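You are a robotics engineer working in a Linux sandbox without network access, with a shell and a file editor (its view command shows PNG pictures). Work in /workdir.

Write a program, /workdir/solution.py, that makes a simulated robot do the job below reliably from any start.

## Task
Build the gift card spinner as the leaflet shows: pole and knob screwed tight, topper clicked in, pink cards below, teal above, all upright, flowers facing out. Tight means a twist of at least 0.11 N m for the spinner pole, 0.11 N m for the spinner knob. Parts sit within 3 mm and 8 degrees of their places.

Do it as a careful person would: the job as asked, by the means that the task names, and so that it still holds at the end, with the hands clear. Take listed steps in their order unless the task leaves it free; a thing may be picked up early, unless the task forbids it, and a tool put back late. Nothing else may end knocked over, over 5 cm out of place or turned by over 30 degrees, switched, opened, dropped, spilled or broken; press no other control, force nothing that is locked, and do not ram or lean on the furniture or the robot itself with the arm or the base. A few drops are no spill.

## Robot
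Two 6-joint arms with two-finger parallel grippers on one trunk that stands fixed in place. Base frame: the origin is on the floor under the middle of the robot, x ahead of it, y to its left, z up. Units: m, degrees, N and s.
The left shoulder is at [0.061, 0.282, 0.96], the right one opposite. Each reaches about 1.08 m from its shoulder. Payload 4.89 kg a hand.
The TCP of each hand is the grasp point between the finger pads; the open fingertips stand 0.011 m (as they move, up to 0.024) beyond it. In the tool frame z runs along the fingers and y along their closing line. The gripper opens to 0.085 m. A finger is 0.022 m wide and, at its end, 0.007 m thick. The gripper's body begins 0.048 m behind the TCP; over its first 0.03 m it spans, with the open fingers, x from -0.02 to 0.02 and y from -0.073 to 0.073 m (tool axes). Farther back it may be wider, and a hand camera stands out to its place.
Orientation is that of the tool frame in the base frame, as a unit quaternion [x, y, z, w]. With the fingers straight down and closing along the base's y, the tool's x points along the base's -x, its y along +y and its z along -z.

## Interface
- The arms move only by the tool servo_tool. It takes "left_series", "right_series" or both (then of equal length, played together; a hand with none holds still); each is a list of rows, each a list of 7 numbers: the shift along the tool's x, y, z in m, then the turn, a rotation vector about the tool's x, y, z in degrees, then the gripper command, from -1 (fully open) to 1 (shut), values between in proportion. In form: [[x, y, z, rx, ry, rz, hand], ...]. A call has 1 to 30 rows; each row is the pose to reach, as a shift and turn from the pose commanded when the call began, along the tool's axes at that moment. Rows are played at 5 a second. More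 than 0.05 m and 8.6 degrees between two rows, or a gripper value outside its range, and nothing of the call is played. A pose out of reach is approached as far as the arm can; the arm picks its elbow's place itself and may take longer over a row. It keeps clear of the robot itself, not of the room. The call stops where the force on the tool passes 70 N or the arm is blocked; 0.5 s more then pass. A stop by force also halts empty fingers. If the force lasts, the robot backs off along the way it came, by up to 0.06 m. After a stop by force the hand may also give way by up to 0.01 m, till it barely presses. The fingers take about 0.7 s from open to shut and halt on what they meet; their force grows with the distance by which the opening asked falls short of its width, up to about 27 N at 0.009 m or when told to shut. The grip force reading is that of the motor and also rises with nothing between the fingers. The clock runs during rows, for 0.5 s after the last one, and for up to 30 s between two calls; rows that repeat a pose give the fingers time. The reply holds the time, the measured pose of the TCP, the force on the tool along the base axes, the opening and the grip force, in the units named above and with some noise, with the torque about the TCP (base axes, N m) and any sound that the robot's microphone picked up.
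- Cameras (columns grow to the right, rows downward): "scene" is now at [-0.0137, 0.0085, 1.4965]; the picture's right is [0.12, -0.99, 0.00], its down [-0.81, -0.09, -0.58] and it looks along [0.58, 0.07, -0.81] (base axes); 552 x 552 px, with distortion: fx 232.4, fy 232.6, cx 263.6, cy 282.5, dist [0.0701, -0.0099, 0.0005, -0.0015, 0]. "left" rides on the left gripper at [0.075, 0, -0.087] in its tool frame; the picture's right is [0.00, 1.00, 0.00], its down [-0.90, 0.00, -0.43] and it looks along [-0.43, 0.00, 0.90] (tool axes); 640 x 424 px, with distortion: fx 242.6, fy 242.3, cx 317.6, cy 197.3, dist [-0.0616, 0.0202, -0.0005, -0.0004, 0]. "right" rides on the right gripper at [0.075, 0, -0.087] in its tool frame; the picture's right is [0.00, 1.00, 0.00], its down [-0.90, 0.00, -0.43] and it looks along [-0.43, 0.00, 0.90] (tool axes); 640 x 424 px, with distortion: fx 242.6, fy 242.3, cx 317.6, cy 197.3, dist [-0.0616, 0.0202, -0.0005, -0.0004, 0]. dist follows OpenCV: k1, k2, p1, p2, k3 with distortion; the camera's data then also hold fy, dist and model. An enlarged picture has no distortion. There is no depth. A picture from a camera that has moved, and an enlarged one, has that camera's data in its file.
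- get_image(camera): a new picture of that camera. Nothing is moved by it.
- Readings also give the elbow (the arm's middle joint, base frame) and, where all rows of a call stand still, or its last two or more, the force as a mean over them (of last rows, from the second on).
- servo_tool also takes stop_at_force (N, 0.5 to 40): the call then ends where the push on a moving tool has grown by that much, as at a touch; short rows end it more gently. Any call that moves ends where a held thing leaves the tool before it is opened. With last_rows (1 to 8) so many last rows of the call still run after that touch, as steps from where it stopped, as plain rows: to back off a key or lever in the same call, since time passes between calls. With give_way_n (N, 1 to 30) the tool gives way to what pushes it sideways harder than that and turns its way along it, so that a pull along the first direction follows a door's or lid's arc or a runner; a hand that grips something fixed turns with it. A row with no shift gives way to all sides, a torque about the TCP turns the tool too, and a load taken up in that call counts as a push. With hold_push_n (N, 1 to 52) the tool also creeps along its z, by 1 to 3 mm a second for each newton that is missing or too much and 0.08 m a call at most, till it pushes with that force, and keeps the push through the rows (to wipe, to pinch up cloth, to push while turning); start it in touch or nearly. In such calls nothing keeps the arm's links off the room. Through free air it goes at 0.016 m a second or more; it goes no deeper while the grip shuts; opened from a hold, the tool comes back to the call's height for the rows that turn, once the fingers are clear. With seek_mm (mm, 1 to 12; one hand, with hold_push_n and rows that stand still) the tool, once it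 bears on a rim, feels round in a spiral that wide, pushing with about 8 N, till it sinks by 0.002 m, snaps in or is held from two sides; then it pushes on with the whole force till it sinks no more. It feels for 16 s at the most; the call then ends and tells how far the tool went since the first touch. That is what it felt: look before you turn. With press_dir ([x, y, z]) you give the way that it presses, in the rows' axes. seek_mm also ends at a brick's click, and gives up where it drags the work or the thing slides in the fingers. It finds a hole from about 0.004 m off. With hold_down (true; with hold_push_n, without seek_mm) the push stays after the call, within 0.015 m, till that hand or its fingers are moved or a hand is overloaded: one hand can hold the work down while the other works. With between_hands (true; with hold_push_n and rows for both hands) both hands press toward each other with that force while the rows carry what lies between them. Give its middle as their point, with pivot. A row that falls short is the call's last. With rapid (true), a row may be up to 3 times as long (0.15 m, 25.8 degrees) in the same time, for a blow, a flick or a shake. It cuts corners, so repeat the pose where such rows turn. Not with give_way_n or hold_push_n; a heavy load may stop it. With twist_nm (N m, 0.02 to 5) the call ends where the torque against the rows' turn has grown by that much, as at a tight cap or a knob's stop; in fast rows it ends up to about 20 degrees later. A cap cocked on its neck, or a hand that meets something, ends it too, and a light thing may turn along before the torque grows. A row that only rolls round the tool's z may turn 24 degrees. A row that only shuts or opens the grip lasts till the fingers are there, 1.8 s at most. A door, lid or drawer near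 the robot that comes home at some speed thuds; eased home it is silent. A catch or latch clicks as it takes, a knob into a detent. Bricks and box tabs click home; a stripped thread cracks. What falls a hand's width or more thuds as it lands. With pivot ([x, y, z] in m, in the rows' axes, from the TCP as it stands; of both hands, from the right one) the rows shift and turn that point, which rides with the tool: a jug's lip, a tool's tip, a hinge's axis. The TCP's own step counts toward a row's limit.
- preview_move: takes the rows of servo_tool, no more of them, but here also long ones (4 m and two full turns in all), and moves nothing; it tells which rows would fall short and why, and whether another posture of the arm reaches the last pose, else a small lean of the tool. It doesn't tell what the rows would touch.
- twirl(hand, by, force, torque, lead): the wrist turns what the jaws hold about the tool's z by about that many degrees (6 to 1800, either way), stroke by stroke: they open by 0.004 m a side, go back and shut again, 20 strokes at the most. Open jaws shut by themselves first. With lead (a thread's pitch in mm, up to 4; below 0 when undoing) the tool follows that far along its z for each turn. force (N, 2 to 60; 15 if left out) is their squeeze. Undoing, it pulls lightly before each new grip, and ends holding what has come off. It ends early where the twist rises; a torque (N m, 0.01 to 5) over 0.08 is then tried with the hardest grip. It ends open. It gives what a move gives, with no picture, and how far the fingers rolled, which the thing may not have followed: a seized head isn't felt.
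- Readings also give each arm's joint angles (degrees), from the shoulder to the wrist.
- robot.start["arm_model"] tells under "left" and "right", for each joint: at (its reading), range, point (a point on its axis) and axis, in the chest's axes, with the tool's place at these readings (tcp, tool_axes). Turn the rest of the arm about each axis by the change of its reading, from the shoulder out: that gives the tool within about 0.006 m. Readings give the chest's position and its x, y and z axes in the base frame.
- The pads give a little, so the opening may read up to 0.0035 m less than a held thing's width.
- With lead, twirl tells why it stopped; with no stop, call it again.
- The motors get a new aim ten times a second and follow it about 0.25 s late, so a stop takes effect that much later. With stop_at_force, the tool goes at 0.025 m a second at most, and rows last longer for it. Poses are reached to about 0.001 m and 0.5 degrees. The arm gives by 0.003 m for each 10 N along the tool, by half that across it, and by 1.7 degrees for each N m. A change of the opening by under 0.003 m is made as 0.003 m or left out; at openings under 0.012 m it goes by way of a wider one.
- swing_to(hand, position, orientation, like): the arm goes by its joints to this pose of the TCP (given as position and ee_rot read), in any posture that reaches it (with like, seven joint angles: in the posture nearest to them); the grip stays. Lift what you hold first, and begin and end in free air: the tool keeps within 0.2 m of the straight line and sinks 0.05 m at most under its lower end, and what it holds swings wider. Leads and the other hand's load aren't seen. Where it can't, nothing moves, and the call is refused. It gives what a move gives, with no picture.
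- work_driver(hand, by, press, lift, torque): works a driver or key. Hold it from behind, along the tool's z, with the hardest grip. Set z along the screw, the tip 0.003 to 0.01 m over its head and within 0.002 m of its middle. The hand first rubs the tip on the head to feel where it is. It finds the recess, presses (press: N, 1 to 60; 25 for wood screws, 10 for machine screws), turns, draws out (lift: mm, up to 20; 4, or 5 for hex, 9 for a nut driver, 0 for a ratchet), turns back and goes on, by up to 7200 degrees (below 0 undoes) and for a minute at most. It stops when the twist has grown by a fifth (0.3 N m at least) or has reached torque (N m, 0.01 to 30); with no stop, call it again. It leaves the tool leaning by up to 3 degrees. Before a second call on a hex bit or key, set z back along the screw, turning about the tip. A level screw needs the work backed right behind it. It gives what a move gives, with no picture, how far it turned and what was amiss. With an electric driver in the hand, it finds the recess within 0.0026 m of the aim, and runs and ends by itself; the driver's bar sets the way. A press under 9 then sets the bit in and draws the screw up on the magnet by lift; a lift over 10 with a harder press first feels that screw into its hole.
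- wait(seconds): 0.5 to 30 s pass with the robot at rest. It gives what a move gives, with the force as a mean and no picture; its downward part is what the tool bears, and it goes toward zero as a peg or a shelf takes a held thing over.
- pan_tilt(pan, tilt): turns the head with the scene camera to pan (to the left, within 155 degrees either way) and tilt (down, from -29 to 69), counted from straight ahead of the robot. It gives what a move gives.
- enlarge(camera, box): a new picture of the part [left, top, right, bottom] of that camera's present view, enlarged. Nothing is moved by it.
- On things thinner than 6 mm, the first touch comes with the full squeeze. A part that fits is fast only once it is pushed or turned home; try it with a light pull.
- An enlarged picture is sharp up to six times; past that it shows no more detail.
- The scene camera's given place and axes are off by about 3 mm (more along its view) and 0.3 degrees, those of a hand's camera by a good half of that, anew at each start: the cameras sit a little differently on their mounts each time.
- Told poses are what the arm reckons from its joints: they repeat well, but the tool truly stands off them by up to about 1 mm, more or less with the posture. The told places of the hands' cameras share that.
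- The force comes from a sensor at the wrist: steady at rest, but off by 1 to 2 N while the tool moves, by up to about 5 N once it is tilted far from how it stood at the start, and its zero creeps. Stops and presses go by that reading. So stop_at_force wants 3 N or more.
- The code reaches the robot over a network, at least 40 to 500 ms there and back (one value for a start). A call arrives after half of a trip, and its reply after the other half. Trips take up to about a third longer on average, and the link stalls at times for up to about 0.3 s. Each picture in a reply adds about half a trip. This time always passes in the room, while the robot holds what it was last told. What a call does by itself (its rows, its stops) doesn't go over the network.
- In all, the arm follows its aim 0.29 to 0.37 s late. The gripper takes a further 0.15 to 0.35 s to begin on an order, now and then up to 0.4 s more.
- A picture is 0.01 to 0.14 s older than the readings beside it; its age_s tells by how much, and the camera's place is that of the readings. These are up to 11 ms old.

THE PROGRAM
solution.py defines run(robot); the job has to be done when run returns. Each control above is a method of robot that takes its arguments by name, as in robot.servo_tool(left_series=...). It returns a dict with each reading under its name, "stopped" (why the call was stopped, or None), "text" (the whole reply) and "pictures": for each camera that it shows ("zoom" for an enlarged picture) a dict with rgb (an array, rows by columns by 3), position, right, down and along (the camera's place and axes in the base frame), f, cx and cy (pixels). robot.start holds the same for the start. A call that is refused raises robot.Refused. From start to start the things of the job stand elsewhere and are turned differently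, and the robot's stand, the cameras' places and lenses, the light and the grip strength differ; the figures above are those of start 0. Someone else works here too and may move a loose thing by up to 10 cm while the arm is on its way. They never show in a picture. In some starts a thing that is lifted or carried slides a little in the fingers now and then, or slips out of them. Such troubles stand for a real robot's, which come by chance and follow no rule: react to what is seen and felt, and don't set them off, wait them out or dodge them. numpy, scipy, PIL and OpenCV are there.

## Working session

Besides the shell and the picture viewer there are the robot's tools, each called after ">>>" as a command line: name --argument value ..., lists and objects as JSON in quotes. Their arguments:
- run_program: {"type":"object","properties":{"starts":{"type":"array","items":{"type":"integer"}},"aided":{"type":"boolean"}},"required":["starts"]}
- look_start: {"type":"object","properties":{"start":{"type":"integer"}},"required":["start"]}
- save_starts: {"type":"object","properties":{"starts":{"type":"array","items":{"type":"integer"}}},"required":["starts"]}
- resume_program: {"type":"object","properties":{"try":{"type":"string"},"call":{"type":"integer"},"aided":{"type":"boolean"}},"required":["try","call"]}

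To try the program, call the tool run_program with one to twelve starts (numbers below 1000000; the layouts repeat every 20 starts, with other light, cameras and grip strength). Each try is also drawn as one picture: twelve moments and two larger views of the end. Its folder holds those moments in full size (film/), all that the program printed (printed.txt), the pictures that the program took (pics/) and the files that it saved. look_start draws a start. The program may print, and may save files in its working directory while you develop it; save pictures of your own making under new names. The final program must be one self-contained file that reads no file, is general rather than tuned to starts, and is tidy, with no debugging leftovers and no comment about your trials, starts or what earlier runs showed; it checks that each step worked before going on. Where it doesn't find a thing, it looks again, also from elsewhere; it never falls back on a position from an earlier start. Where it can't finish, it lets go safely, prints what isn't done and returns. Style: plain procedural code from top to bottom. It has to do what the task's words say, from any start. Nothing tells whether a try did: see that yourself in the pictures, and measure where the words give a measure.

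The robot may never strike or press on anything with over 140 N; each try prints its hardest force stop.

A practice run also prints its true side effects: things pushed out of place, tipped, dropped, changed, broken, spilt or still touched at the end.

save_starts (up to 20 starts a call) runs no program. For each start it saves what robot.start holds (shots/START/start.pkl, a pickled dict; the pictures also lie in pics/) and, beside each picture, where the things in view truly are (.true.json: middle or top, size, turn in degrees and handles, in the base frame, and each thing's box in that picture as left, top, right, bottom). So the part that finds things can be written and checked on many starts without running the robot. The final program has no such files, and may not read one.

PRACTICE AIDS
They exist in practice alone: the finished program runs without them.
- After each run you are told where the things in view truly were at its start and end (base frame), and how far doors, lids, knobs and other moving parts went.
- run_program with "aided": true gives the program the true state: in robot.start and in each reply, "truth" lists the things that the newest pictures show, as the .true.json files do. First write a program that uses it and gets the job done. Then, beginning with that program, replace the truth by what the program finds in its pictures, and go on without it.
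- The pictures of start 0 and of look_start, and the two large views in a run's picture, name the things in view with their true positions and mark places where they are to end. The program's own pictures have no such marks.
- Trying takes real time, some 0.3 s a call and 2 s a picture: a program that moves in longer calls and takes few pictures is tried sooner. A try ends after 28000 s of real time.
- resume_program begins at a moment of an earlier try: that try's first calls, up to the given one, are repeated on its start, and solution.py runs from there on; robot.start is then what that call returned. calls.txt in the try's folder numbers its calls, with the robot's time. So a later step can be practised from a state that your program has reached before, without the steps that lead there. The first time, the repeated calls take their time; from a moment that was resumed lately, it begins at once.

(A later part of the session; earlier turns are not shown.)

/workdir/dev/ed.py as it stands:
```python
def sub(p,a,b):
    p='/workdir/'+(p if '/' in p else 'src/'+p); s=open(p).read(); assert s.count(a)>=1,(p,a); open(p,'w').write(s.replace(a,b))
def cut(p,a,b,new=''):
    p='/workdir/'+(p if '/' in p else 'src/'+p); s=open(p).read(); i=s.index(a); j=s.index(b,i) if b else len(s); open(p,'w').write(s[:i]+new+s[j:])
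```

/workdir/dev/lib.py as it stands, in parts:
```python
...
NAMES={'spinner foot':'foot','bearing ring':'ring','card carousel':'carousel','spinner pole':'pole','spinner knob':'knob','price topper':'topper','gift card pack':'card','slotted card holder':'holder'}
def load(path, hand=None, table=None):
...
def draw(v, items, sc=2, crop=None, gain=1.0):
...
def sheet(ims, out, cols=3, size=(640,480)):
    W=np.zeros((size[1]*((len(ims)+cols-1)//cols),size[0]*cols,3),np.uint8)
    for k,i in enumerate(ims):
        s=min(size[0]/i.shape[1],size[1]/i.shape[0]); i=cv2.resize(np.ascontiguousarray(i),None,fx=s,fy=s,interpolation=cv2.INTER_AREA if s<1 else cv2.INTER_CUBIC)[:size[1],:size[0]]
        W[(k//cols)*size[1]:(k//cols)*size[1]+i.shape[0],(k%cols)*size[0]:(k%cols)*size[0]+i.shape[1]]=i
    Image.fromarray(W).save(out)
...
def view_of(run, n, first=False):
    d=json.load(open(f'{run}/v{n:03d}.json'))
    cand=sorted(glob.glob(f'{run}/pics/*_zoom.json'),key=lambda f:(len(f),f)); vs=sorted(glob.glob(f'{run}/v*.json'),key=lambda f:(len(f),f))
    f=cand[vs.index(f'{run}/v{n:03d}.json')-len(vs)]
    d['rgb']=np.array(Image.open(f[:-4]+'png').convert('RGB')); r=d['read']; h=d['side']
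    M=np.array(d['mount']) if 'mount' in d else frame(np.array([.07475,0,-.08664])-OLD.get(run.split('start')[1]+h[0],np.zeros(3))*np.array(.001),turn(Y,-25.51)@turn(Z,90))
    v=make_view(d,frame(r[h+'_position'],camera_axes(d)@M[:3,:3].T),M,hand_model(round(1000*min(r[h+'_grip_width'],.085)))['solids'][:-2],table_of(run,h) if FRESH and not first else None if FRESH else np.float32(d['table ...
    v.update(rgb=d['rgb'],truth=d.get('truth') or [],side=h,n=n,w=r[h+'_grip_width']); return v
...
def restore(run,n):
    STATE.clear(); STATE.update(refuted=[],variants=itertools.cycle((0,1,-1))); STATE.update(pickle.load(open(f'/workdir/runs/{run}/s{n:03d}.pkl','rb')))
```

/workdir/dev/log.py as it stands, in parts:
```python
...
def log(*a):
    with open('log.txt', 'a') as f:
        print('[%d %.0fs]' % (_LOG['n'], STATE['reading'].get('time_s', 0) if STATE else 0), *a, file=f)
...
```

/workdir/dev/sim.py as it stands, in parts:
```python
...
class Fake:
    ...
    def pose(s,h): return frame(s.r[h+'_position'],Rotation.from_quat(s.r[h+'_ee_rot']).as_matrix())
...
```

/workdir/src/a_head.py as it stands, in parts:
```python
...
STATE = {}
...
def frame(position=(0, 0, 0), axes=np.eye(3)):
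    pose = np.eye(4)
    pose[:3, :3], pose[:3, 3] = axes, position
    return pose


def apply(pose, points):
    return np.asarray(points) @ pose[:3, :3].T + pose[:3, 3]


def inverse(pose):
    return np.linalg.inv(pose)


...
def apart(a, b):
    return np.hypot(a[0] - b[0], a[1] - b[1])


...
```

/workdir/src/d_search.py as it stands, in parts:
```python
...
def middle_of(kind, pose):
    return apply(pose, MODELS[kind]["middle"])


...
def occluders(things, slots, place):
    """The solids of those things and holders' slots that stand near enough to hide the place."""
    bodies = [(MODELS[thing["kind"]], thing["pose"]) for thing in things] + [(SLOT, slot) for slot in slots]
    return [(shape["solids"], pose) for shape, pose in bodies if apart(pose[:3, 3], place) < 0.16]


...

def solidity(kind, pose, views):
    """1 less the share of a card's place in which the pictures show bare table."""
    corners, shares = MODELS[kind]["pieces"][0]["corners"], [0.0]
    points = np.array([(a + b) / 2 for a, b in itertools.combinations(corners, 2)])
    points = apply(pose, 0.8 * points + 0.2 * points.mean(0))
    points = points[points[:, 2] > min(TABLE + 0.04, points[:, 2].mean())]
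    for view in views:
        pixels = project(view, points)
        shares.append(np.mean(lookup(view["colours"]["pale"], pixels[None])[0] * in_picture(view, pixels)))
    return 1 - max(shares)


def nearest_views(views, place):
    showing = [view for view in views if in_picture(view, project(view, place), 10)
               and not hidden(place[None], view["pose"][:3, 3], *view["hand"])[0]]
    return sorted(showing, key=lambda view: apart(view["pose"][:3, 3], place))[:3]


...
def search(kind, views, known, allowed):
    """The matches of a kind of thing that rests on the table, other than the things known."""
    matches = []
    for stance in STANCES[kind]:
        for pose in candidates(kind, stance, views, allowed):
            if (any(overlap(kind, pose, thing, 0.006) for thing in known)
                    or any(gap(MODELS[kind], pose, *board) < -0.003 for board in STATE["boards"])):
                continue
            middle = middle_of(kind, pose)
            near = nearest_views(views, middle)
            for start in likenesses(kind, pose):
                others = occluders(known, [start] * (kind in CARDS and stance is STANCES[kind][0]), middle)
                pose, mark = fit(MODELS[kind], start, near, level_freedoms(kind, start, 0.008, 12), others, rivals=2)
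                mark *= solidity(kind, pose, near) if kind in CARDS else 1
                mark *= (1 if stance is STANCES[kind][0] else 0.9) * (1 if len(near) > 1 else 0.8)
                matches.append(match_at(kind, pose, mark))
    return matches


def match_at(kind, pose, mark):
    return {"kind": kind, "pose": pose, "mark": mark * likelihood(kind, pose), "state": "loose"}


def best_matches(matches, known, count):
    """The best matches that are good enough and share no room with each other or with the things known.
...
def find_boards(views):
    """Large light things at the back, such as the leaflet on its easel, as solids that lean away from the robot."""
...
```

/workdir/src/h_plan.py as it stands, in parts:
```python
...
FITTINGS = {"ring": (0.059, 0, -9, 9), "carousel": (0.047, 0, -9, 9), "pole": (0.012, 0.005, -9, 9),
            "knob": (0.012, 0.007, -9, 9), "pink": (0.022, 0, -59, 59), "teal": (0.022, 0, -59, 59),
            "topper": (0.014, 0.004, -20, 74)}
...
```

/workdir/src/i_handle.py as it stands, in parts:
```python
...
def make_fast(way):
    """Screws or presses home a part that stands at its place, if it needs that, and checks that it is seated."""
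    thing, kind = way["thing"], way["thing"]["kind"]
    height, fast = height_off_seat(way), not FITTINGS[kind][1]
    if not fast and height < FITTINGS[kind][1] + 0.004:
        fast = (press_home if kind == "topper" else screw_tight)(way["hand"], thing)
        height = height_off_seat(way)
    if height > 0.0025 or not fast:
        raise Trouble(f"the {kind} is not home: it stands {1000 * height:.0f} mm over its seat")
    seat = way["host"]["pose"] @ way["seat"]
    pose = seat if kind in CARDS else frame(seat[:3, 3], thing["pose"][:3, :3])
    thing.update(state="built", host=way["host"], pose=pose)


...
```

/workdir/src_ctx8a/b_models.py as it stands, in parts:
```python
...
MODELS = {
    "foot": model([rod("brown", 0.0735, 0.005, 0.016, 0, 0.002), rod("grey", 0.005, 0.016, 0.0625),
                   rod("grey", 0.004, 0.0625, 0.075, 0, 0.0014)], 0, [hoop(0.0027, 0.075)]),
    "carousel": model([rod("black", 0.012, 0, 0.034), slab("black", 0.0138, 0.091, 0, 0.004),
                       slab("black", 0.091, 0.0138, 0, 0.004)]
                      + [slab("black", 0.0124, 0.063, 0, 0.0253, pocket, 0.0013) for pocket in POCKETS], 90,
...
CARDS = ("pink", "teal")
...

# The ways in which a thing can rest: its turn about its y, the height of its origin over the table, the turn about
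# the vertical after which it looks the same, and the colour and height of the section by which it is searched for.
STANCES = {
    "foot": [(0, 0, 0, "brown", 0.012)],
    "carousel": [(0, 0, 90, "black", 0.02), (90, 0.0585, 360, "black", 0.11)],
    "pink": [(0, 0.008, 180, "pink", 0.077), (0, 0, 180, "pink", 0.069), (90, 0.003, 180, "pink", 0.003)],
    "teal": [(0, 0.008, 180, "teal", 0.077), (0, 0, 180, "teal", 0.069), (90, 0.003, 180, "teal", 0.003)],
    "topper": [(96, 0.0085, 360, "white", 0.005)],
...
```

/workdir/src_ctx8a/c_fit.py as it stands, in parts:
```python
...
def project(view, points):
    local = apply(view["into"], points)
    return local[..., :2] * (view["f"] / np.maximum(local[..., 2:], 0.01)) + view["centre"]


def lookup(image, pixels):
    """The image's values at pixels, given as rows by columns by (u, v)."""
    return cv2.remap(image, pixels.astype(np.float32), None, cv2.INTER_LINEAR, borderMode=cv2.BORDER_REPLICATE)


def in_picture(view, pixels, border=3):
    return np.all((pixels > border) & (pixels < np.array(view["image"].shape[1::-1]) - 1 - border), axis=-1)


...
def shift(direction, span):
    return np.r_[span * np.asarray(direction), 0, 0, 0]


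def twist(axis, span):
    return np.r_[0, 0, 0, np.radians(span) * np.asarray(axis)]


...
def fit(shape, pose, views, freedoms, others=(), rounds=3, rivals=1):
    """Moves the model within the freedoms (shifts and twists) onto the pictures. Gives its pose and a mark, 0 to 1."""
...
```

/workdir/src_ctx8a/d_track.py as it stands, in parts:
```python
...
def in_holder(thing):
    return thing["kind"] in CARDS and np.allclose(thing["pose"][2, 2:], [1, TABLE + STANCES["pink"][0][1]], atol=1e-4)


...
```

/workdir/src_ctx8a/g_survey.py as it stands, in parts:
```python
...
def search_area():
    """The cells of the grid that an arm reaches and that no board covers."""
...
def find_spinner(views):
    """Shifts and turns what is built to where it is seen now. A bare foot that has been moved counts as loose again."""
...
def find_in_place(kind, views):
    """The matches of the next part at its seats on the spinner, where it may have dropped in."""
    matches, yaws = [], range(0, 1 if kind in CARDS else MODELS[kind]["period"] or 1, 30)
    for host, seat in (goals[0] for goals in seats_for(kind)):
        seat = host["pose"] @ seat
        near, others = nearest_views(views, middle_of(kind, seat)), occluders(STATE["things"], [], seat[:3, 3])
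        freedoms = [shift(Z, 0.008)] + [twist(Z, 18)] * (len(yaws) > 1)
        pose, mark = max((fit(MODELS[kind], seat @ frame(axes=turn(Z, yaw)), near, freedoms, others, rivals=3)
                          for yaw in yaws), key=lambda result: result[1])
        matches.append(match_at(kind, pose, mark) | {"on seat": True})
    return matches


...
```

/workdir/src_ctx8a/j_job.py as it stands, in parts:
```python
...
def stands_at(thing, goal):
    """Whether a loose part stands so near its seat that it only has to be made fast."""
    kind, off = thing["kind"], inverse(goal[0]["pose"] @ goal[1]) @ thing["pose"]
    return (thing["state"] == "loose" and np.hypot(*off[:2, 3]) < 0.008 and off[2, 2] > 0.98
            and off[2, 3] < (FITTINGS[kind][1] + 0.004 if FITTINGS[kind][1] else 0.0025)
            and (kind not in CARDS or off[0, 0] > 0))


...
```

```bash
cd /workdir && export OMP_NUM_THREADS=1 OPENBLAS_NUM_THREADS=1 && python3 - <<'E'
exec(open('dev/ed.py').read())
sub('i_handle.py','if height > 0.0025 or not fast:','if height > 0.003 or not fast:')
sub('j_job.py','off[2, 3] < (FITTINGS[kind][1] + 0.004 if FITTINGS[kind][1] else 0.0025)','off[2, 3] < FITTINGS[kind][1] + 0.004')
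sub('g_survey.py','freedoms = [shift(Z, 0.008)] + [twist(Z, 18)] * (len(yaws) > 1)','freedoms = [shift(X, 0.002), shift(Y, 0.002), shift(Z, 0.008)] + [twist(Z, 18)] * (len(yaws) > 1)')
E
grep -n "in place\|TROUBLE\|search pole\|STRAY" runs/020_start77/log.txt | cut -c1-260; ls runs/020_start77/s*.pkl; grep -l "in place" runs/0{17,18,19,20}*/log.txt | wc -l; cat dev/t40.py
```

```text
9:[36 67s]   search pole v14-36 [([0.649, -0.241, 0.804], 0.47, '3'), ([0.619, -0.077, 0.804], 0.32, '165')]
90:[110 237s] TROUBLE next_step the pole is not seen on the spinner
106:[139 293s]   in place pole [('(0.7370 -0.0047 0.8052 x0.0 t0.0/0)', np.float64(0.33))]
107:[139 293s]   search pole v117-139 [([1.043, -0.528, 0.804], 0.34, '611'), ([0.628, -0.394, 0.804], 0.29, '412')]
108:[149 326s]   STRAY pole [143, 145, 147, 149] [0.747 0.006 0.944] [([0.727, -0.042, 0.873], 65, 0.33), ([0.727, -0.033, 0.885], 85, 0.32)] true {((0.737, -0.003, 0.871), 0)}
109:[149 326s]   search pole v117-149 [([1.043, -0.528, 0.804], 0.34, '611'), ([1.084, -0.41, 0.804], 0.29, '540')]
112:[154 349s] TROUBLE next_step the pole is not where it was
128:[183 406s]   in place pole [('(0.7379 -0.0059 0.8055 x0.0 t0.0/0)', np.float64(0.25))]
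129:[183 406s]   search pole v161-183 [([0.548, 0.176, 0.804], 0.3, '269'), ([0.579, 0.252, 0.804], 0.3, '307')]
130:[193 440s]   STRAY pole [187, 189, 191, 193] [0.486 0.078 0.896] [([0.487, 0.058, 0.925], 50, 0.22), ([0.466, 0.079, 0.941], 140, 0.21)] true set()
131:[193 440s]   search pole v161-193 [([0.56, -0.318, 0.804], 0.29, '368'), ([0.54, -0.348, 0.804], 0.28, '404')]
134:[198 462s] TROUBLE next_step the pole is not where it was
150:[227 516s]   in place pole [('(0.7363 -0.0047 0.8064 x0.0 t0.0/0)', np.float64(0.3))]
151:[227 516s]   search pole v205-227 [([0.543, -0.334, 0.804], 0.31, '390'), ([0.631, -0.389, 0.804], 0.3, '406')]
152:[237 548s]   STRAY pole [231, 233, 235, 237] [ 0.846 -0.174  0.96 ] [([0.82, -0.2, 0.889], 66, 0.23), ([0.834, -0.143, 0.922], 119, 0.22)] true set()
153:[237 548s]   search pole v205-237 [([0.543, -0.334, 0.804], 0.31, '390'), ([0.631, -0.389, 0.804], 0.3, '406')]
156:[241 568s] TROUBLE next_step the pole is not where it was
172:[270 620s]   in place pole [('(0.7367 -0.0047 0.8055 x0.0 t0.0/0)', np.float64(0.33))]
173:[270 620s]   search pole v248-270 [([0.546, -0.38, 0.804], 0.28, '428'), ([0.585, -0.392, 0.804], 0.27, '423')]
174:[280 653s]   STRAY pole [274, 276, 278, 280] [ 0.846 -0.21   0.912] [([0.849, -0.165, 0.908], 108, 0.26), ([0.846, -0.229, 0.872], 97, 0.26)] true set()
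175:[280 653s]   search pole v248-280 [([0.618, -0.394, 0.804], 0.29, '414'), ([0.546, -0.38, 0.804], 0.28, '428')]
181:[286 675s] TROUBLE next_step the pole is not seen on the spinner
197:[315 733s]   in place pole [('(0.7382 -0.0060 0.8025 x0.0 t0.0/0)', np.float64(0.15))]
198:[315 733s]   search pole v293-315 [([0.634, -0.395, 0.804], 0.29, '411'), ([0.589, 0.256, 0.804], 0.28, '306')]
199:[325 767s]   STRAY pole [319, 321, 323, 325] [0.486 0.06  0.88 ] [([0.454, 0.089, 0.948], 143, 0.23), ([0.434, 0.038, 0.897], 76, 0.22)] true set()
200:[325 767s]   search pole v293-325 [([0.62, -0.384, 0.804], 0.29, '405'), ([0.745, 0.3, 0.804], 0.28, '311')]
203:[329 788s] TROUBLE next_step the pole is not where it was
219:[358 842s]   in place pole [('(0.7363 -0.0046 0.8066 x0.0 t0.0/0)', np.float64(0.19))]
220:[358 842s]   search pole v336-358 [([0.721, 0.365, 0.804], 0.3, '374'), ([0.596, -0.389, 0.804], 0.29, '417')]
221:[368 874s]   STRAY pole [362, 364, 366, 368] [ 0.846 -0.174  0.968] [([0.838, -0.167, 0.908], 73, 0.18), ([0.804, -0.165, 0.962], 82, 0.0)] true set()
222:[368 874s]   search pole v336-368 [([0.721, 0.365, 0.804], 0.3, '374'), ([0.767, 0.368, 0.804], 0.29, '378')]
225:[372 895s] TROUBLE next_step the pole is not where it was
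241:[400 946s]   in place pole [('(0.7367 -0.0046 0.8052 x0.0 t0.0/0)', np.float64(0.22))]
242:[400 946s]   search pole v378-400 [([1.084, -0.411, 0.804], 0.3, '540'), ([0.539, -0.393, 0.804], 0.29, '443')]
243:[410 980s]   STRAY pole [404, 406, 408, 410] [0.873 0.069 0.888] [([0.892, 0.072, 0.85], 33, 0.23), ([0.888, 0.071, 0.856], 32, 0.21)] true set()
244:[410 980s]   search pole v378-410 [([1.084, -0.411, 0.804], 0.3, '540'), ([0.539, -0.393, 0.804], 0.29, '443')]
247:[415 1009s] TROUBLE next_step the pole is not where it was
290:    if _LOG['troubles'] > MOST_TROUBLES: raise RuntimeError('dev: too many troubles')
runs/020_start77/s010.pkl
runs/020_start77/s053.pkl
runs/020_start77/s074.pkl
runs/020_start77/s092.pkl
runs/020_start77/s113.pkl
runs/020_start77/s157.pkl
runs/020_start77/s201.pkl
runs/020_start77/s244.pkl
runs/020_start77/s289.pkl
runs/020_start77/s332.pkl
runs/020_start77/s375.pkl
24
# rank of the true candidate for each kind, on first surveys
exec(open('/workdir/dev/lib.py').read())
runs=sorted(glob.glob('runs/01[6-9]_start*'))[int(sys.argv[1])::2]
for run in runs:
    ns=[int(f[-8:-5]) for f in sorted(glob.glob(f'{run}/v???.json'))]; 
    views=[view_of(run,n) for n in ns if 14<=n<=36]
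    STATE.update(things=[],slots=[],refuted=[]); STATE['boards']=find_boards(views); area=search_area()
    tr={(t['name'],tuple(t['centre'])):t for v in views for t in v['truth']}.values(); out=[]
    for kind in STANCES:
        T=[t for t in tr if NAMES.get(t['name'],'block' if 'block' in t['name'] else None)==('card' if kind in CARDS else kind)]
        if not T: continue
        c=candidates(kind,STANCES[kind][0],views,area,60); mids=np.array([middle_of(kind,p)[:2] for p in c])
        r=sorted(next((i for i,m in enumerate(mids) if apart(m,t['centre'])<.009),99) for t in T)
        out.append(f'{kind}:{r[:COUNTS[kind]][-1]-COUNTS[kind]+1}/{len(c)}')
    print(run[5:],*out,flush=True)
```

```bash
cd /workdir && export OMP_NUM_THREADS=1 OPENBLAS_NUM_THREADS=1 && cat > dev/t50.py <<'E'
# in-place marks on every re-survey: run, call, kind, mark, distance from a true one
exec(open('/workdir/dev/lib.py').read())
import re
for run in sys.argv[1:]:
    L=open(f'runs/{run}/log.txt').read().split('\n'); S=sorted(int(f[-7:-4]) for f in glob.glob(f'runs/{run}/s???.pkl'))
    ns=[int(f[-8:-5]) for f in sorted(glob.glob(f'runs/{run}/v???.json'))]
    for l in L:
        m=re.match(r'\[(\d+) \d+s\]   in place (\w+)',l)
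        if not m or int(m[1])>999: continue
        n,kind=int(m[1]),m[2]; s=max(x for x in S if x<n); restore(run,s)
        vs=[x for x in ns if s<x<=n]
        if len(vs)!=10: continue
        views=[view_of('runs/'+run,x) for x in vs]; STATE['boards']=find_boards(views)
        if not find_spinner(views): continue
        tr={tuple(x['centre']) for v in views for x in v['truth'] if NAMES.get(x['name'])==('card' if kind in CARDS else kind)}
        f=find_in_place(kind,views)
        print(run,n,kind,[(round(float(x['mark']),2),int(1000*min([np.linalg.norm(c-middle_of(kind,x['pose'])) for c in tr]+[.999]))) for x in f],'was',re.findall(r'\', (?:np.float64\()?([\d.]+)',l),flush=True)
E
R=($(grep -l "in place" runs/0{17,18,19,20}*/log.txt | cut -d/ -f2)); (python3 dev/t50.py ${R[@]:0:12} > /tmp/a.txt 2>&1 &) ; python3 dev/t50.py ${R[@]:12} > /tmp/b.txt 2>&1; sleep 20; cat /tmp/a.txt /tmp/b.txt | cut -c1-150
```

```text
017_start43 144 carousel [(0.2, 39)] was ['0.2']
017_start43 224 carousel [(0.2, 39)] was ['0.2']
017_start43 304 carousel [(0.19, 39)] was ['0.19']
017_start43 384 carousel [(0.19, 39)] was ['0.2']
017_start43 464 carousel [(0.2, 39)] was ['0.19']
017_start43 544 carousel [(0.19, 41)] was ['0.2']
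017_start43 624 carousel [(0.2, 39)] was ['0.2']
017_start43 704 carousel [(0.19, 39)] was ['0.2']
017_start43 784 carousel [(0.19, 40)] was ['0.19']
017_start43 864 carousel [(0.2, 39)] was ['0.2']
017_start43 944 carousel [(0.19, 39)] was ['0.19']
017_start45 150 pink [(0.22, 104), (0.21, 105), (0.29, 171), (0.27, 171)] was ['0.22', '0.21', '0.25', '0.25']
017_start45 267 carousel [(0.14, 108)] was ['0.15']
Traceback (most recent call last):
  File "/workdir/dev/t50.py", line 16, in <module>
    f=find_in_place(kind,views)
  File "/workdir/src/g_survey.py", line 102, in find_in_place
    matches.append(match_at(kind, pose, mark) | {"on seat": True})
                   ~~~~~~~~^^^^^^^^^^^^^^^^^^
  File "/workdir/src/d_search.py", line 162, in match_at
    return {"kind": kind, "pose": pose, "mark": mark * likelihood(kind, pose), "state": "loose"}
                                                       ~~~~~~~~~~^^^^^^^^^^^^
  File "/workdir/src/d_search.py", line 127, in likelihood
    refuted = sum(kind == other and np.linalg.norm(place - middle_of(kind, there)) < 0.02
  File "/workdir/src/d_search.py", line 127, in <genexpr>
    refuted = sum(kind == other and np.linalg.norm(place - middle_of(kind, there)) < 0.02
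                                                           ~~~~~~~~~^^^^^^^^^^^^^
  File "/workdir/src/d_search.py", line 54, in middle_of
    return apply(pose, MODELS[kind]["middle"])
  File "/workdir/src/a_head.py", line 43, in apply
    return np.asarray(points) @ pose[:3, :3].T + pose[:3, 3]
                                ~~~~^^^^^^^^
IndexError: too many indices for array: array is 1-dimensional, but 2 were indexed
018_start66 175 pink [(0.2, 120), (0.23, 175), (0.21, 222), (0.23, 178)] was ['0.18', '0.22', '0.21', '0.2']
018_start66 295 carousel [(0.14, 112)] was ['0.15']
018_start66 400 teal [(0.14, 122), (0.2, 104), (0.18, 112), (0.18, 106)] was ['0.14', '0.18', '0.18', '0.15']
018_start67 132 pole [(0.19, 204)] was ['0.19']
018_start67 277 pink [(0.24, 70)] was ['0.19']
018_start67 415 teal [(0.15, 123), (0.18, 113), (0.2, 122), (0.18, 112)] was ['0.15', '0.18', '0.19', '0.17']
018_start67 548 topper [(0.4, 1)] was ['0.26']
018_start67 658 topper [(0.41, 1)] was ['0.25']
018_start67 701 topper [(0.35, 1)] was ['0.37']
018_start67 811 topper [(0.34, 1)] was ['0.36']
018_start67 921 topper [(0.34, 1)] was ['0.31']
019_start70 299 pink [(0.23, 71)] was ['0.24']
019_start70 368 carousel [(0.14, 106)] was ['0.15']
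019_start71 255 pole [(0.23, 999)] was ['0.21']
019_start71 297 pole [(0.21, 999)] was ['0.22']
019_start71 341 pole [(0.22, 999)] was ['0.22']
019_start72 237 carousel [(0.14, 113)] was ['0.15']
019_start72 379 teal [(0.16, 74), (0.18, 104), (0.17, 71)] was ['0.16', '0.15', '0.16']
019_start75 101 ring [(0.28, 124)] was ['0.28']
019_start77 123 pole [(0.19, 261)] was ['0.18']
019_start77 167 pole [(0.24, 257)] was ['0.23']
019_start77 211 pole [(0.19, 256)] was ['0.18']
019_start77 254 pole [(0.18, 261)] was ['0.17']
019_start77 297 pole [(0.23, 257)] was ['0.22']
019_start77 341 pole [(0.2, 256)] was ['0.17']
019_start77 383 pole [(0.18, 261)] was ['0.18']
019_start80 374 teal [(0.23, 73)] was ['0.18']
019_start80 488 topper [(0.11, 999)] was ['0.1']
019_start80 599 topper [(0.11, 999)] was ['0.1']
019_start80 642 topper [(0.11, 999)] was ['0.1']
019_start80 688 topper [(0.12, 999)] was ['0.11']
019_start80 727 topper [(0.11, 999)] was ['0.11']
020_start71 234 pink [(0.26, 69)] was ['0.25']
020_start71 458 topper [(0.17, 305)] was ['0.18']
020_start77 139 pole [(0.33, 3)] was ['0.33']
020_start77 183 pole [(0.32, 2)] was ['0.25']
020_start77 227 pole [(0.35, 2)] was ['0.3']
020_start77 270 pole [(0.33, 2)] was ['0.33']
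020_start77 315 pole [(0.21, 2)] was ['0.15']
020_start77 358 pole [(0.23, 2)] was ['0.19']
020_start77 400 pole [(0.22, 3)] was ['0.22']
020_start86 441 teal [(0.17, 73)] was ['0.17']
020_start99 214 pink [(0.23, 69), (0.25, 71)] was ['0.21', '0.24']
```

```bash
cd /workdir && export OMP_NUM_THREADS=1 OPENBLAS_NUM_THREADS=1 && cat > dev/t51.py <<'E'
exec(open('/workdir/dev/lib.py').read())
run='020_start77'; restore(run,113); STATE['refuted']=[]
ns=[int(f[-8:-5]) for f in sorted(glob.glob(f'runs/{run}/v???.json'))]
views=[view_of('runs/'+run,x) for x in ns if 113<x<=139]; close=[view_of('runs/'+run,x) for x in (143,145,147,149)]
find_spinner(views); f=find_in_place('pole',views); print(f)
near=nearest_views(views,middle_of('pole',f[0]['pose'])); print([v['n'] for v in near])
g=find_in_place('pole',close); print(g)
for v in views+close: print(v['n'],round(fit(MODELS['pole'],g[0]['pose'],[v],[shift(X,.002),shift(Y,.002)],occluders(STATE['things'],[],g[0]['pose'][:3,3]))[1],2))
sheet([draw(v,[('pole',f[0]['pose'])],2,60) for v in near]+[draw(v,[('pole',g[0]['pose'])],2,60) for v in close[:3]],'m.png',3,(400,400))
E
python3 dev/t51.py
```

```text
[{'kind': 'pole', 'pose': array([[ 1.    ,  0.    ,  0.    ,  0.7374],
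       [ 0.    ,  1.    ,  0.    , -0.0047],
       [ 0.    ,  0.    ,  1.    ,  0.8049],
       [ 0.    ,  0.    ,  0.    ,  1.    ]]), 'mark': 0.5005992389534845, 'state': 'loose', 'on seat': True}]
[139, 126, 130]
[{'kind': 'pole', 'pose': array([[ 1.    ,  0.    ,  0.    ,  0.7368],
       [ 0.    ,  1.    ,  0.    , -0.0034],
       [ 0.    ,  0.    ,  1.    ,  0.8074],
       [ 0.    ,  0.    ,  0.    ,  1.    ]]), 'mark': 0.5114630402503293, 'state': 'loose', 'on seat': True}]
117 0.57
119 0.0
121 0.0
124 0.0
126 0.53
130 0.56
132 0.0
134 0.0
137 0.0
139 0.55
143 0.47
145 0.52
147 0.0
149 0.0
```

View /workdir/m.png

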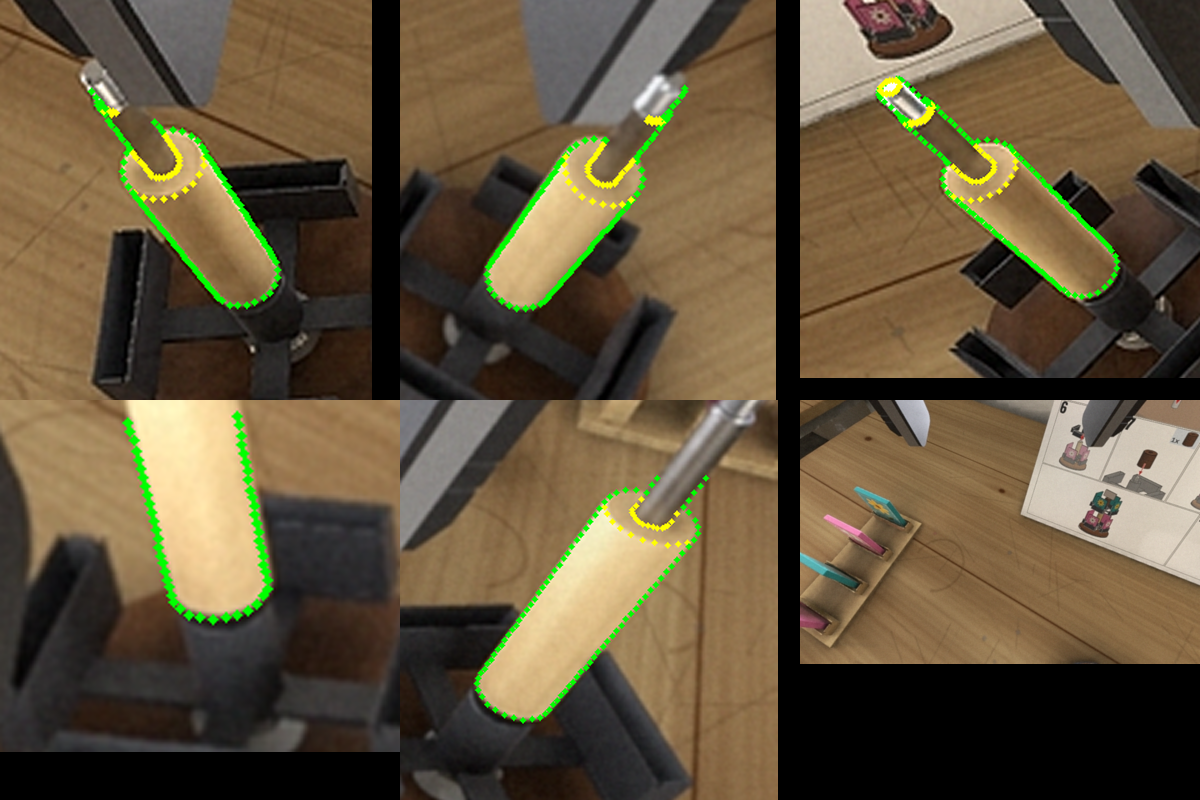

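```bash
cd /workdir && export OMP_NUM_THREADS=1 OPENBLAS_NUM_THREADS=1 && cat > dev/t52.py <<'E'
exec(open('/workdir/dev/lib.py').read())
import re
for run in sorted(glob.glob('runs/0[12][07-9]_start*')):
    try: L=open(run+'/log.txt').read().split('\n')
    except: continue
    for l in L:
        m=re.match(r'\[(\d+) \d+s\]   STRAY (\w+) (\[[\d, ]+\]) \[([^\]]+)\]',l)
        if not m or int(m[1])>999: continue
        place=np.array(m[4].split(),float); out=[]
        for n in eval(m[3]):
            d=json.load(open(f'{run}/v{n:03d}.json')); r=d['read']; h=d['side']
            tool=frame(r[h+'_position'],Rotation.from_quat(r[h+'_ee_rot']).as_matrix()); cam=tool@np.array(d['mount']); p=apply(inverse(cam),place)
            out.append('(%d,%d %.2f)'%(*(p[:2]/p[2]*242+[318,197]),p[2]))
        print(run[5:],m[2],place,*out)
E
python3 dev/t52.py | awk 'NR%2==0' | head -30
```

```text
018_start60 pole [ 0.999 -0.03   0.824] (-2002,1851 -0.04) (591,366 0.34) (152,390 0.41) (-2412,-765 0.04)
018_start62 pink [ 0.729 -0.12   0.768] (317,158 0.24) (318,168 0.23) (318,168 0.23) (318,167 0.23)
018_start62 teal [ 0.684 -0.255  0.768] (317,168 0.23) (318,168 0.23) (318,168 0.23) (317,168 0.23)
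018_start64 topper [0.99  0.024 0.864] (576,18 0.14) (382,222 0.24) (263,226 0.25) (61,21 0.14)
018_start67 topper [ 0.909 -0.183  0.864] (373,135 0.20) (336,183 0.23) (307,187 0.23) (253,137 0.20)
018_start67 topper [ 0.9   -0.075  0.944] (451,78 0.19) (332,178 0.25) (304,176 0.25) (178,75 0.19)
018_start67 topper [ 0.891 -0.057  0.944] (458,123 0.19) (303,197 0.23) (291,167 0.21) (197,64 0.16)
018_start67 topper [ 0.909 -0.183  0.944] (422,98 0.20) (318,164 0.24) (319,165 0.24) (216,97 0.20)
018_start67 topper [ 0.909 -0.183  0.952] (453,192 0.25) (246,219 0.27) (234,73 0.18) (281,-46 0.14)
018_start67 topper [ 0.891 -0.057  0.944] (459,122 0.19) (303,196 0.23) (291,167 0.21) (199,64 0.16)
019_start70 pink [ 0.765 -0.399  0.776] (320,168 0.23) (319,168 0.23) (319,169 0.23) (320,168 0.23)
019_start71 pole [ 0.981 -0.003  0.848] (551,32 0.17) (366,218 0.27) (255,210 0.26) (92,10 0.16)
019_start77 pole [ 0.846 -0.21   0.912] (578,298 0.26) (222,341 0.34) (-277,-40 0.10) (-826,8954 -0.01)
019_start77 pole [ 0.846 -0.174  0.968] (602,311 0.22) (224,354 0.29) (-221,31 0.09) (87,9163 -0.01)
019_start77 pole [0.486 0.069 0.88 ] (251,254 0.44) (-82,-45 0.20) (725,-720 0.09) (527,151 0.31)
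019_start77 pole [ 0.846 -0.21   0.912] (580,298 0.26) (222,342 0.34) (-273,-39 0.11) (-1036,9892 -0.01)
019_start80 topper [ 0.963 -0.039  0.904] (611,105 0.10) (363,276 0.17) (272,277 0.17) (18,106 0.10)
019_start80 topper [ 0.999 -0.03   0.816] (541,27 0.16) (371,214 0.26) (262,213 0.26) (87,24 0.16)
019_start80 topper [0.747 0.06  0.832] (352,253 0.36) (103,155 0.26) (295,-317 0.11) (508,20 0.19)
020_start77 pole [0.747 0.006 0.944] (391,346 0.27) (102,302 0.22) (-198,-535 0.04) (804,-92 0.07)
020_start77 pole [ 0.846 -0.174  0.96 ] (595,298 0.22) (226,347 0.29) (-190,29 0.10) (1226,-35850 0.00)
020_start77 pole [0.486 0.06  0.88 ] (257,256 0.44) (-75,-29 0.21) (715,-752 0.09) (530,146 0.30)
020_start77 pole [0.873 0.069 0.888] (340,-48 0.18) (445,125 0.25) (331,229 0.35) (198,169 0.29)
```

```bash
cd /workdir && export OMP_NUM_THREADS=1 OPENBLAS_NUM_THREADS=1 && python3 - <<'E'
exec(open('dev/ed.py').read())
cut('d_search.py','def solidity(','def nearest_views','''def solidity(pose, views):
    """1 less the share of a card's place in which a picture shows bare table. Of a standing card, whose foot may be
    in a slot, the upper half counts."""
    heights = np.linspace(0.008 + 0.03 * pose[2, 2], 0.068, 3)
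    points, shares = apply(pose, list(itertools.product([0], (-0.022, 0, 0.022), heights))), [0.0]
    for view in views:
        pixels = project(view, points)
        shares.append(np.mean(lookup(view["colours"]["pale"], pixels[None])[0] * in_picture(view, pixels)))
    return 1 - max(shares)


''')
sub('d_search.py','solidity(kind, pose, near)','solidity(pose, near)')
E
cat > dev/t53.py <<'E'
# cards on first surveys: stance, mark, error, and best rival at the same place
exec(open('/workdir/dev/lib.py').read())
runs=sorted(glob.glob('runs/01[6-9]_start*')+glob.glob('runs/020_start*'))[int(sys.argv[1])::2]
for run in runs:
    ns=[int(f[-8:-5]) for f in sorted(glob.glob(f'{run}/v???.json'))]
    views=[view_of(run,n) for n in ns if 14<=n<=36]
    STATE.update(things=[],slots=[],refuted=[]); STATE['boards']=find_boards(views); area=search_area()
    tr={tuple(t['centre']) for v in views for t in v['truth'] if t['name']=='gift card pack'}; out=[]; low=1; margin=1
    for kind in CARDS:
        M=search(kind,views,STATE['things'],area); F=best_matches(M,STATE['things'],4); STATE['things']+=F
        for f in F:
            e=min(np.linalg.norm(c-middle_of(kind,f['pose'])) for c in tr)
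            riv=max([m['mark'] for m in M if not in_holder(m) and apart(middle_of(kind,m['pose']),middle_of(kind,f['pose']))<.04]+[0])
            low=min(low,f['mark']); margin=min(margin,f['mark']-riv)
            if not in_holder(f) or e>.004: out.append((kind,in_holder(f),round(e*1000),round(f['mark'],2)))
    print(run[5:],len(STATE['things']),'low %.2f margin %.2f'%(low,margin),out,flush=True)
E
(python3 dev/t53.py 0 > /tmp/a.txt 2>&1 &) ; timeout 570 python3 dev/t53.py 1 > /tmp/b.txt 2>&1; sleep 5; cat /tmp/a.txt /tmp/b.txt | cut -c1-150
```

```text
016_start10 8 low 0.55 margin 0.09 []
016_start35 8 low 0.55 margin 0.13 []
016_start37 8 low 0.63 margin 0.16 []
016_start39 8 low 0.58 margin 0.13 []
017_start41 8 low 0.54 margin 0.10 []
017_start45 8 low 0.56 margin 0.17 []
017_start48 8 low 0.56 margin 0.16 []
017_start52 8 low 0.58 margin 0.20 []
018_start60 8 low 0.59 margin 0.13 []
018_start62 8 low 0.60 margin 0.12 []
018_start64 8 low 0.56 margin 0.15 []
018_start66 8 low 0.64 margin 0.19 []
019_start69 8 low 0.60 margin 0.16 []
019_start71 8 low 0.58 margin 0.22 []
019_start73 8 low 0.58 margin 0.06 [('pink', True, 4, np.float32(0.61))]
019_start77 8 low 0.56 margin 0.04 []
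020_start71 8 low 0.58 margin 0.23 []
020_start80 8 low 0.60 margin 0.19 []
020_start84 8 low 0.55 margin 0.12 []
020_start95 8 low 0.59 margin 0.15 []
016_start34 8 low 0.52 margin 0.10 []
016_start36 8 low 0.61 margin 0.14 []
016_start38 8 low 0.56 margin 0.06 []
016_start4 8 low 0.62 margin 0.15 []
017_start43 8 low 0.60 margin 0.16 []
017_start47 8 low 0.65 margin 0.16 []
017_start49 8 low 0.61 margin 0.14 []
017_start53 8 low 0.55 margin 0.14 []
018_start61 8 low 0.51 margin 0.19 []
018_start63 8 low 0.60 margin 0.18 []
018_start65 8 low 0.57 margin 0.15 []
018_start67 8 low 0.57 margin 0.15 []
019_start70 8 low 0.63 margin 0.16 []
019_start72 8 low 0.60 margin 0.19 []
019_start75 8 low 0.57 margin 0.20 []
019_start80 8 low 0.60 margin 0.18 []
020_start77 8 low 0.51 margin 0.05 []
020_start82 8 low 0.59 margin 0.20 []
020_start86 8 low 0.57 margin 0.08 []
020_start99 8 low 0.55 margin 0.15 []
```

```bash
cd /workdir && export OMP_NUM_THREADS=1 OPENBLAS_NUM_THREADS=1 && python3 - <<'E'
exec(open('dev/ed.py').read())
for c in ('pink','teal'):
    sub('b_models.py',f'(0, 0, 180, "{c}", 0.069), (90, 0.003, 180, "{c}", 0.003)]',f'(90, 0.003, 180, "{c}", 0.003), (0, 0, 180, "{c}", 0.069)]')
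sub('b_models.py','''# The ways in which a thing can rest: its turn about its y, the height of its origin over the table, the turn about
# the vertical after which it looks the same, and the colour and height of the section by which it is searched for.''','''# The ways in which a thing can rest, the likeliest first: its turn about its y, the height of its origin over the
# table, the turn about the vertical after which it looks the same, and the colour and height of the section by which
# it is searched for.''')
sub('d_search.py','    for stance in STANCES[kind]:\n        for pose in candidates','    for rank, stance in enumerate(STANCES[kind]):\n        for pose in candidates')
sub('d_search.py','(kind in CARDS and stance is STANCES[kind][0])','(kind in CARDS and rank == 0)')
sub('d_search.py','''                mark *= (1 if stance is STANCES[kind][0] else 0.9) * (1 if len(near) > 1 else 0.8)
                matches.append(match_at(kind, pose, mark))''','''                matches.append(match_at(kind, pose, mark * 0.9 ** rank * (1 if len(near) > 1 else 0.8)))''')
E
cat build.sh; ./build.sh dev && cp -r src src_ctx9a && python3 dev/sim.py 6 17 2>&1 | tail -5
```

```text
#!/bin/sh
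# build.sh            -> final solution.py
# build.sh dev [file] -> with logging (and another run())
cd /workdir
if [ "$1" = dev ]; then cat src/*.py dev/log.py $2 > solution.py; else cat src/*.py > solution.py; fi
python -m py_compile solution.py && wc -l solution.py
1941 solution.py
The spinner is built.
   start 6 {'caro': 3, 'foot': 1, 'ring': 1, 'pole': 1, 'pink': 4, 'knob': 2, 'teal': 4, 'topp': 2} sim 883 cpu 14
The spinner is built.
   start 17 {'foot': 1, 'ring': 1, 'caro': 2, 'pole': 1, 'pink': 4, 'knob': 2, 'teal': 4, 'topp': 1} sim 836 cpu 11
```

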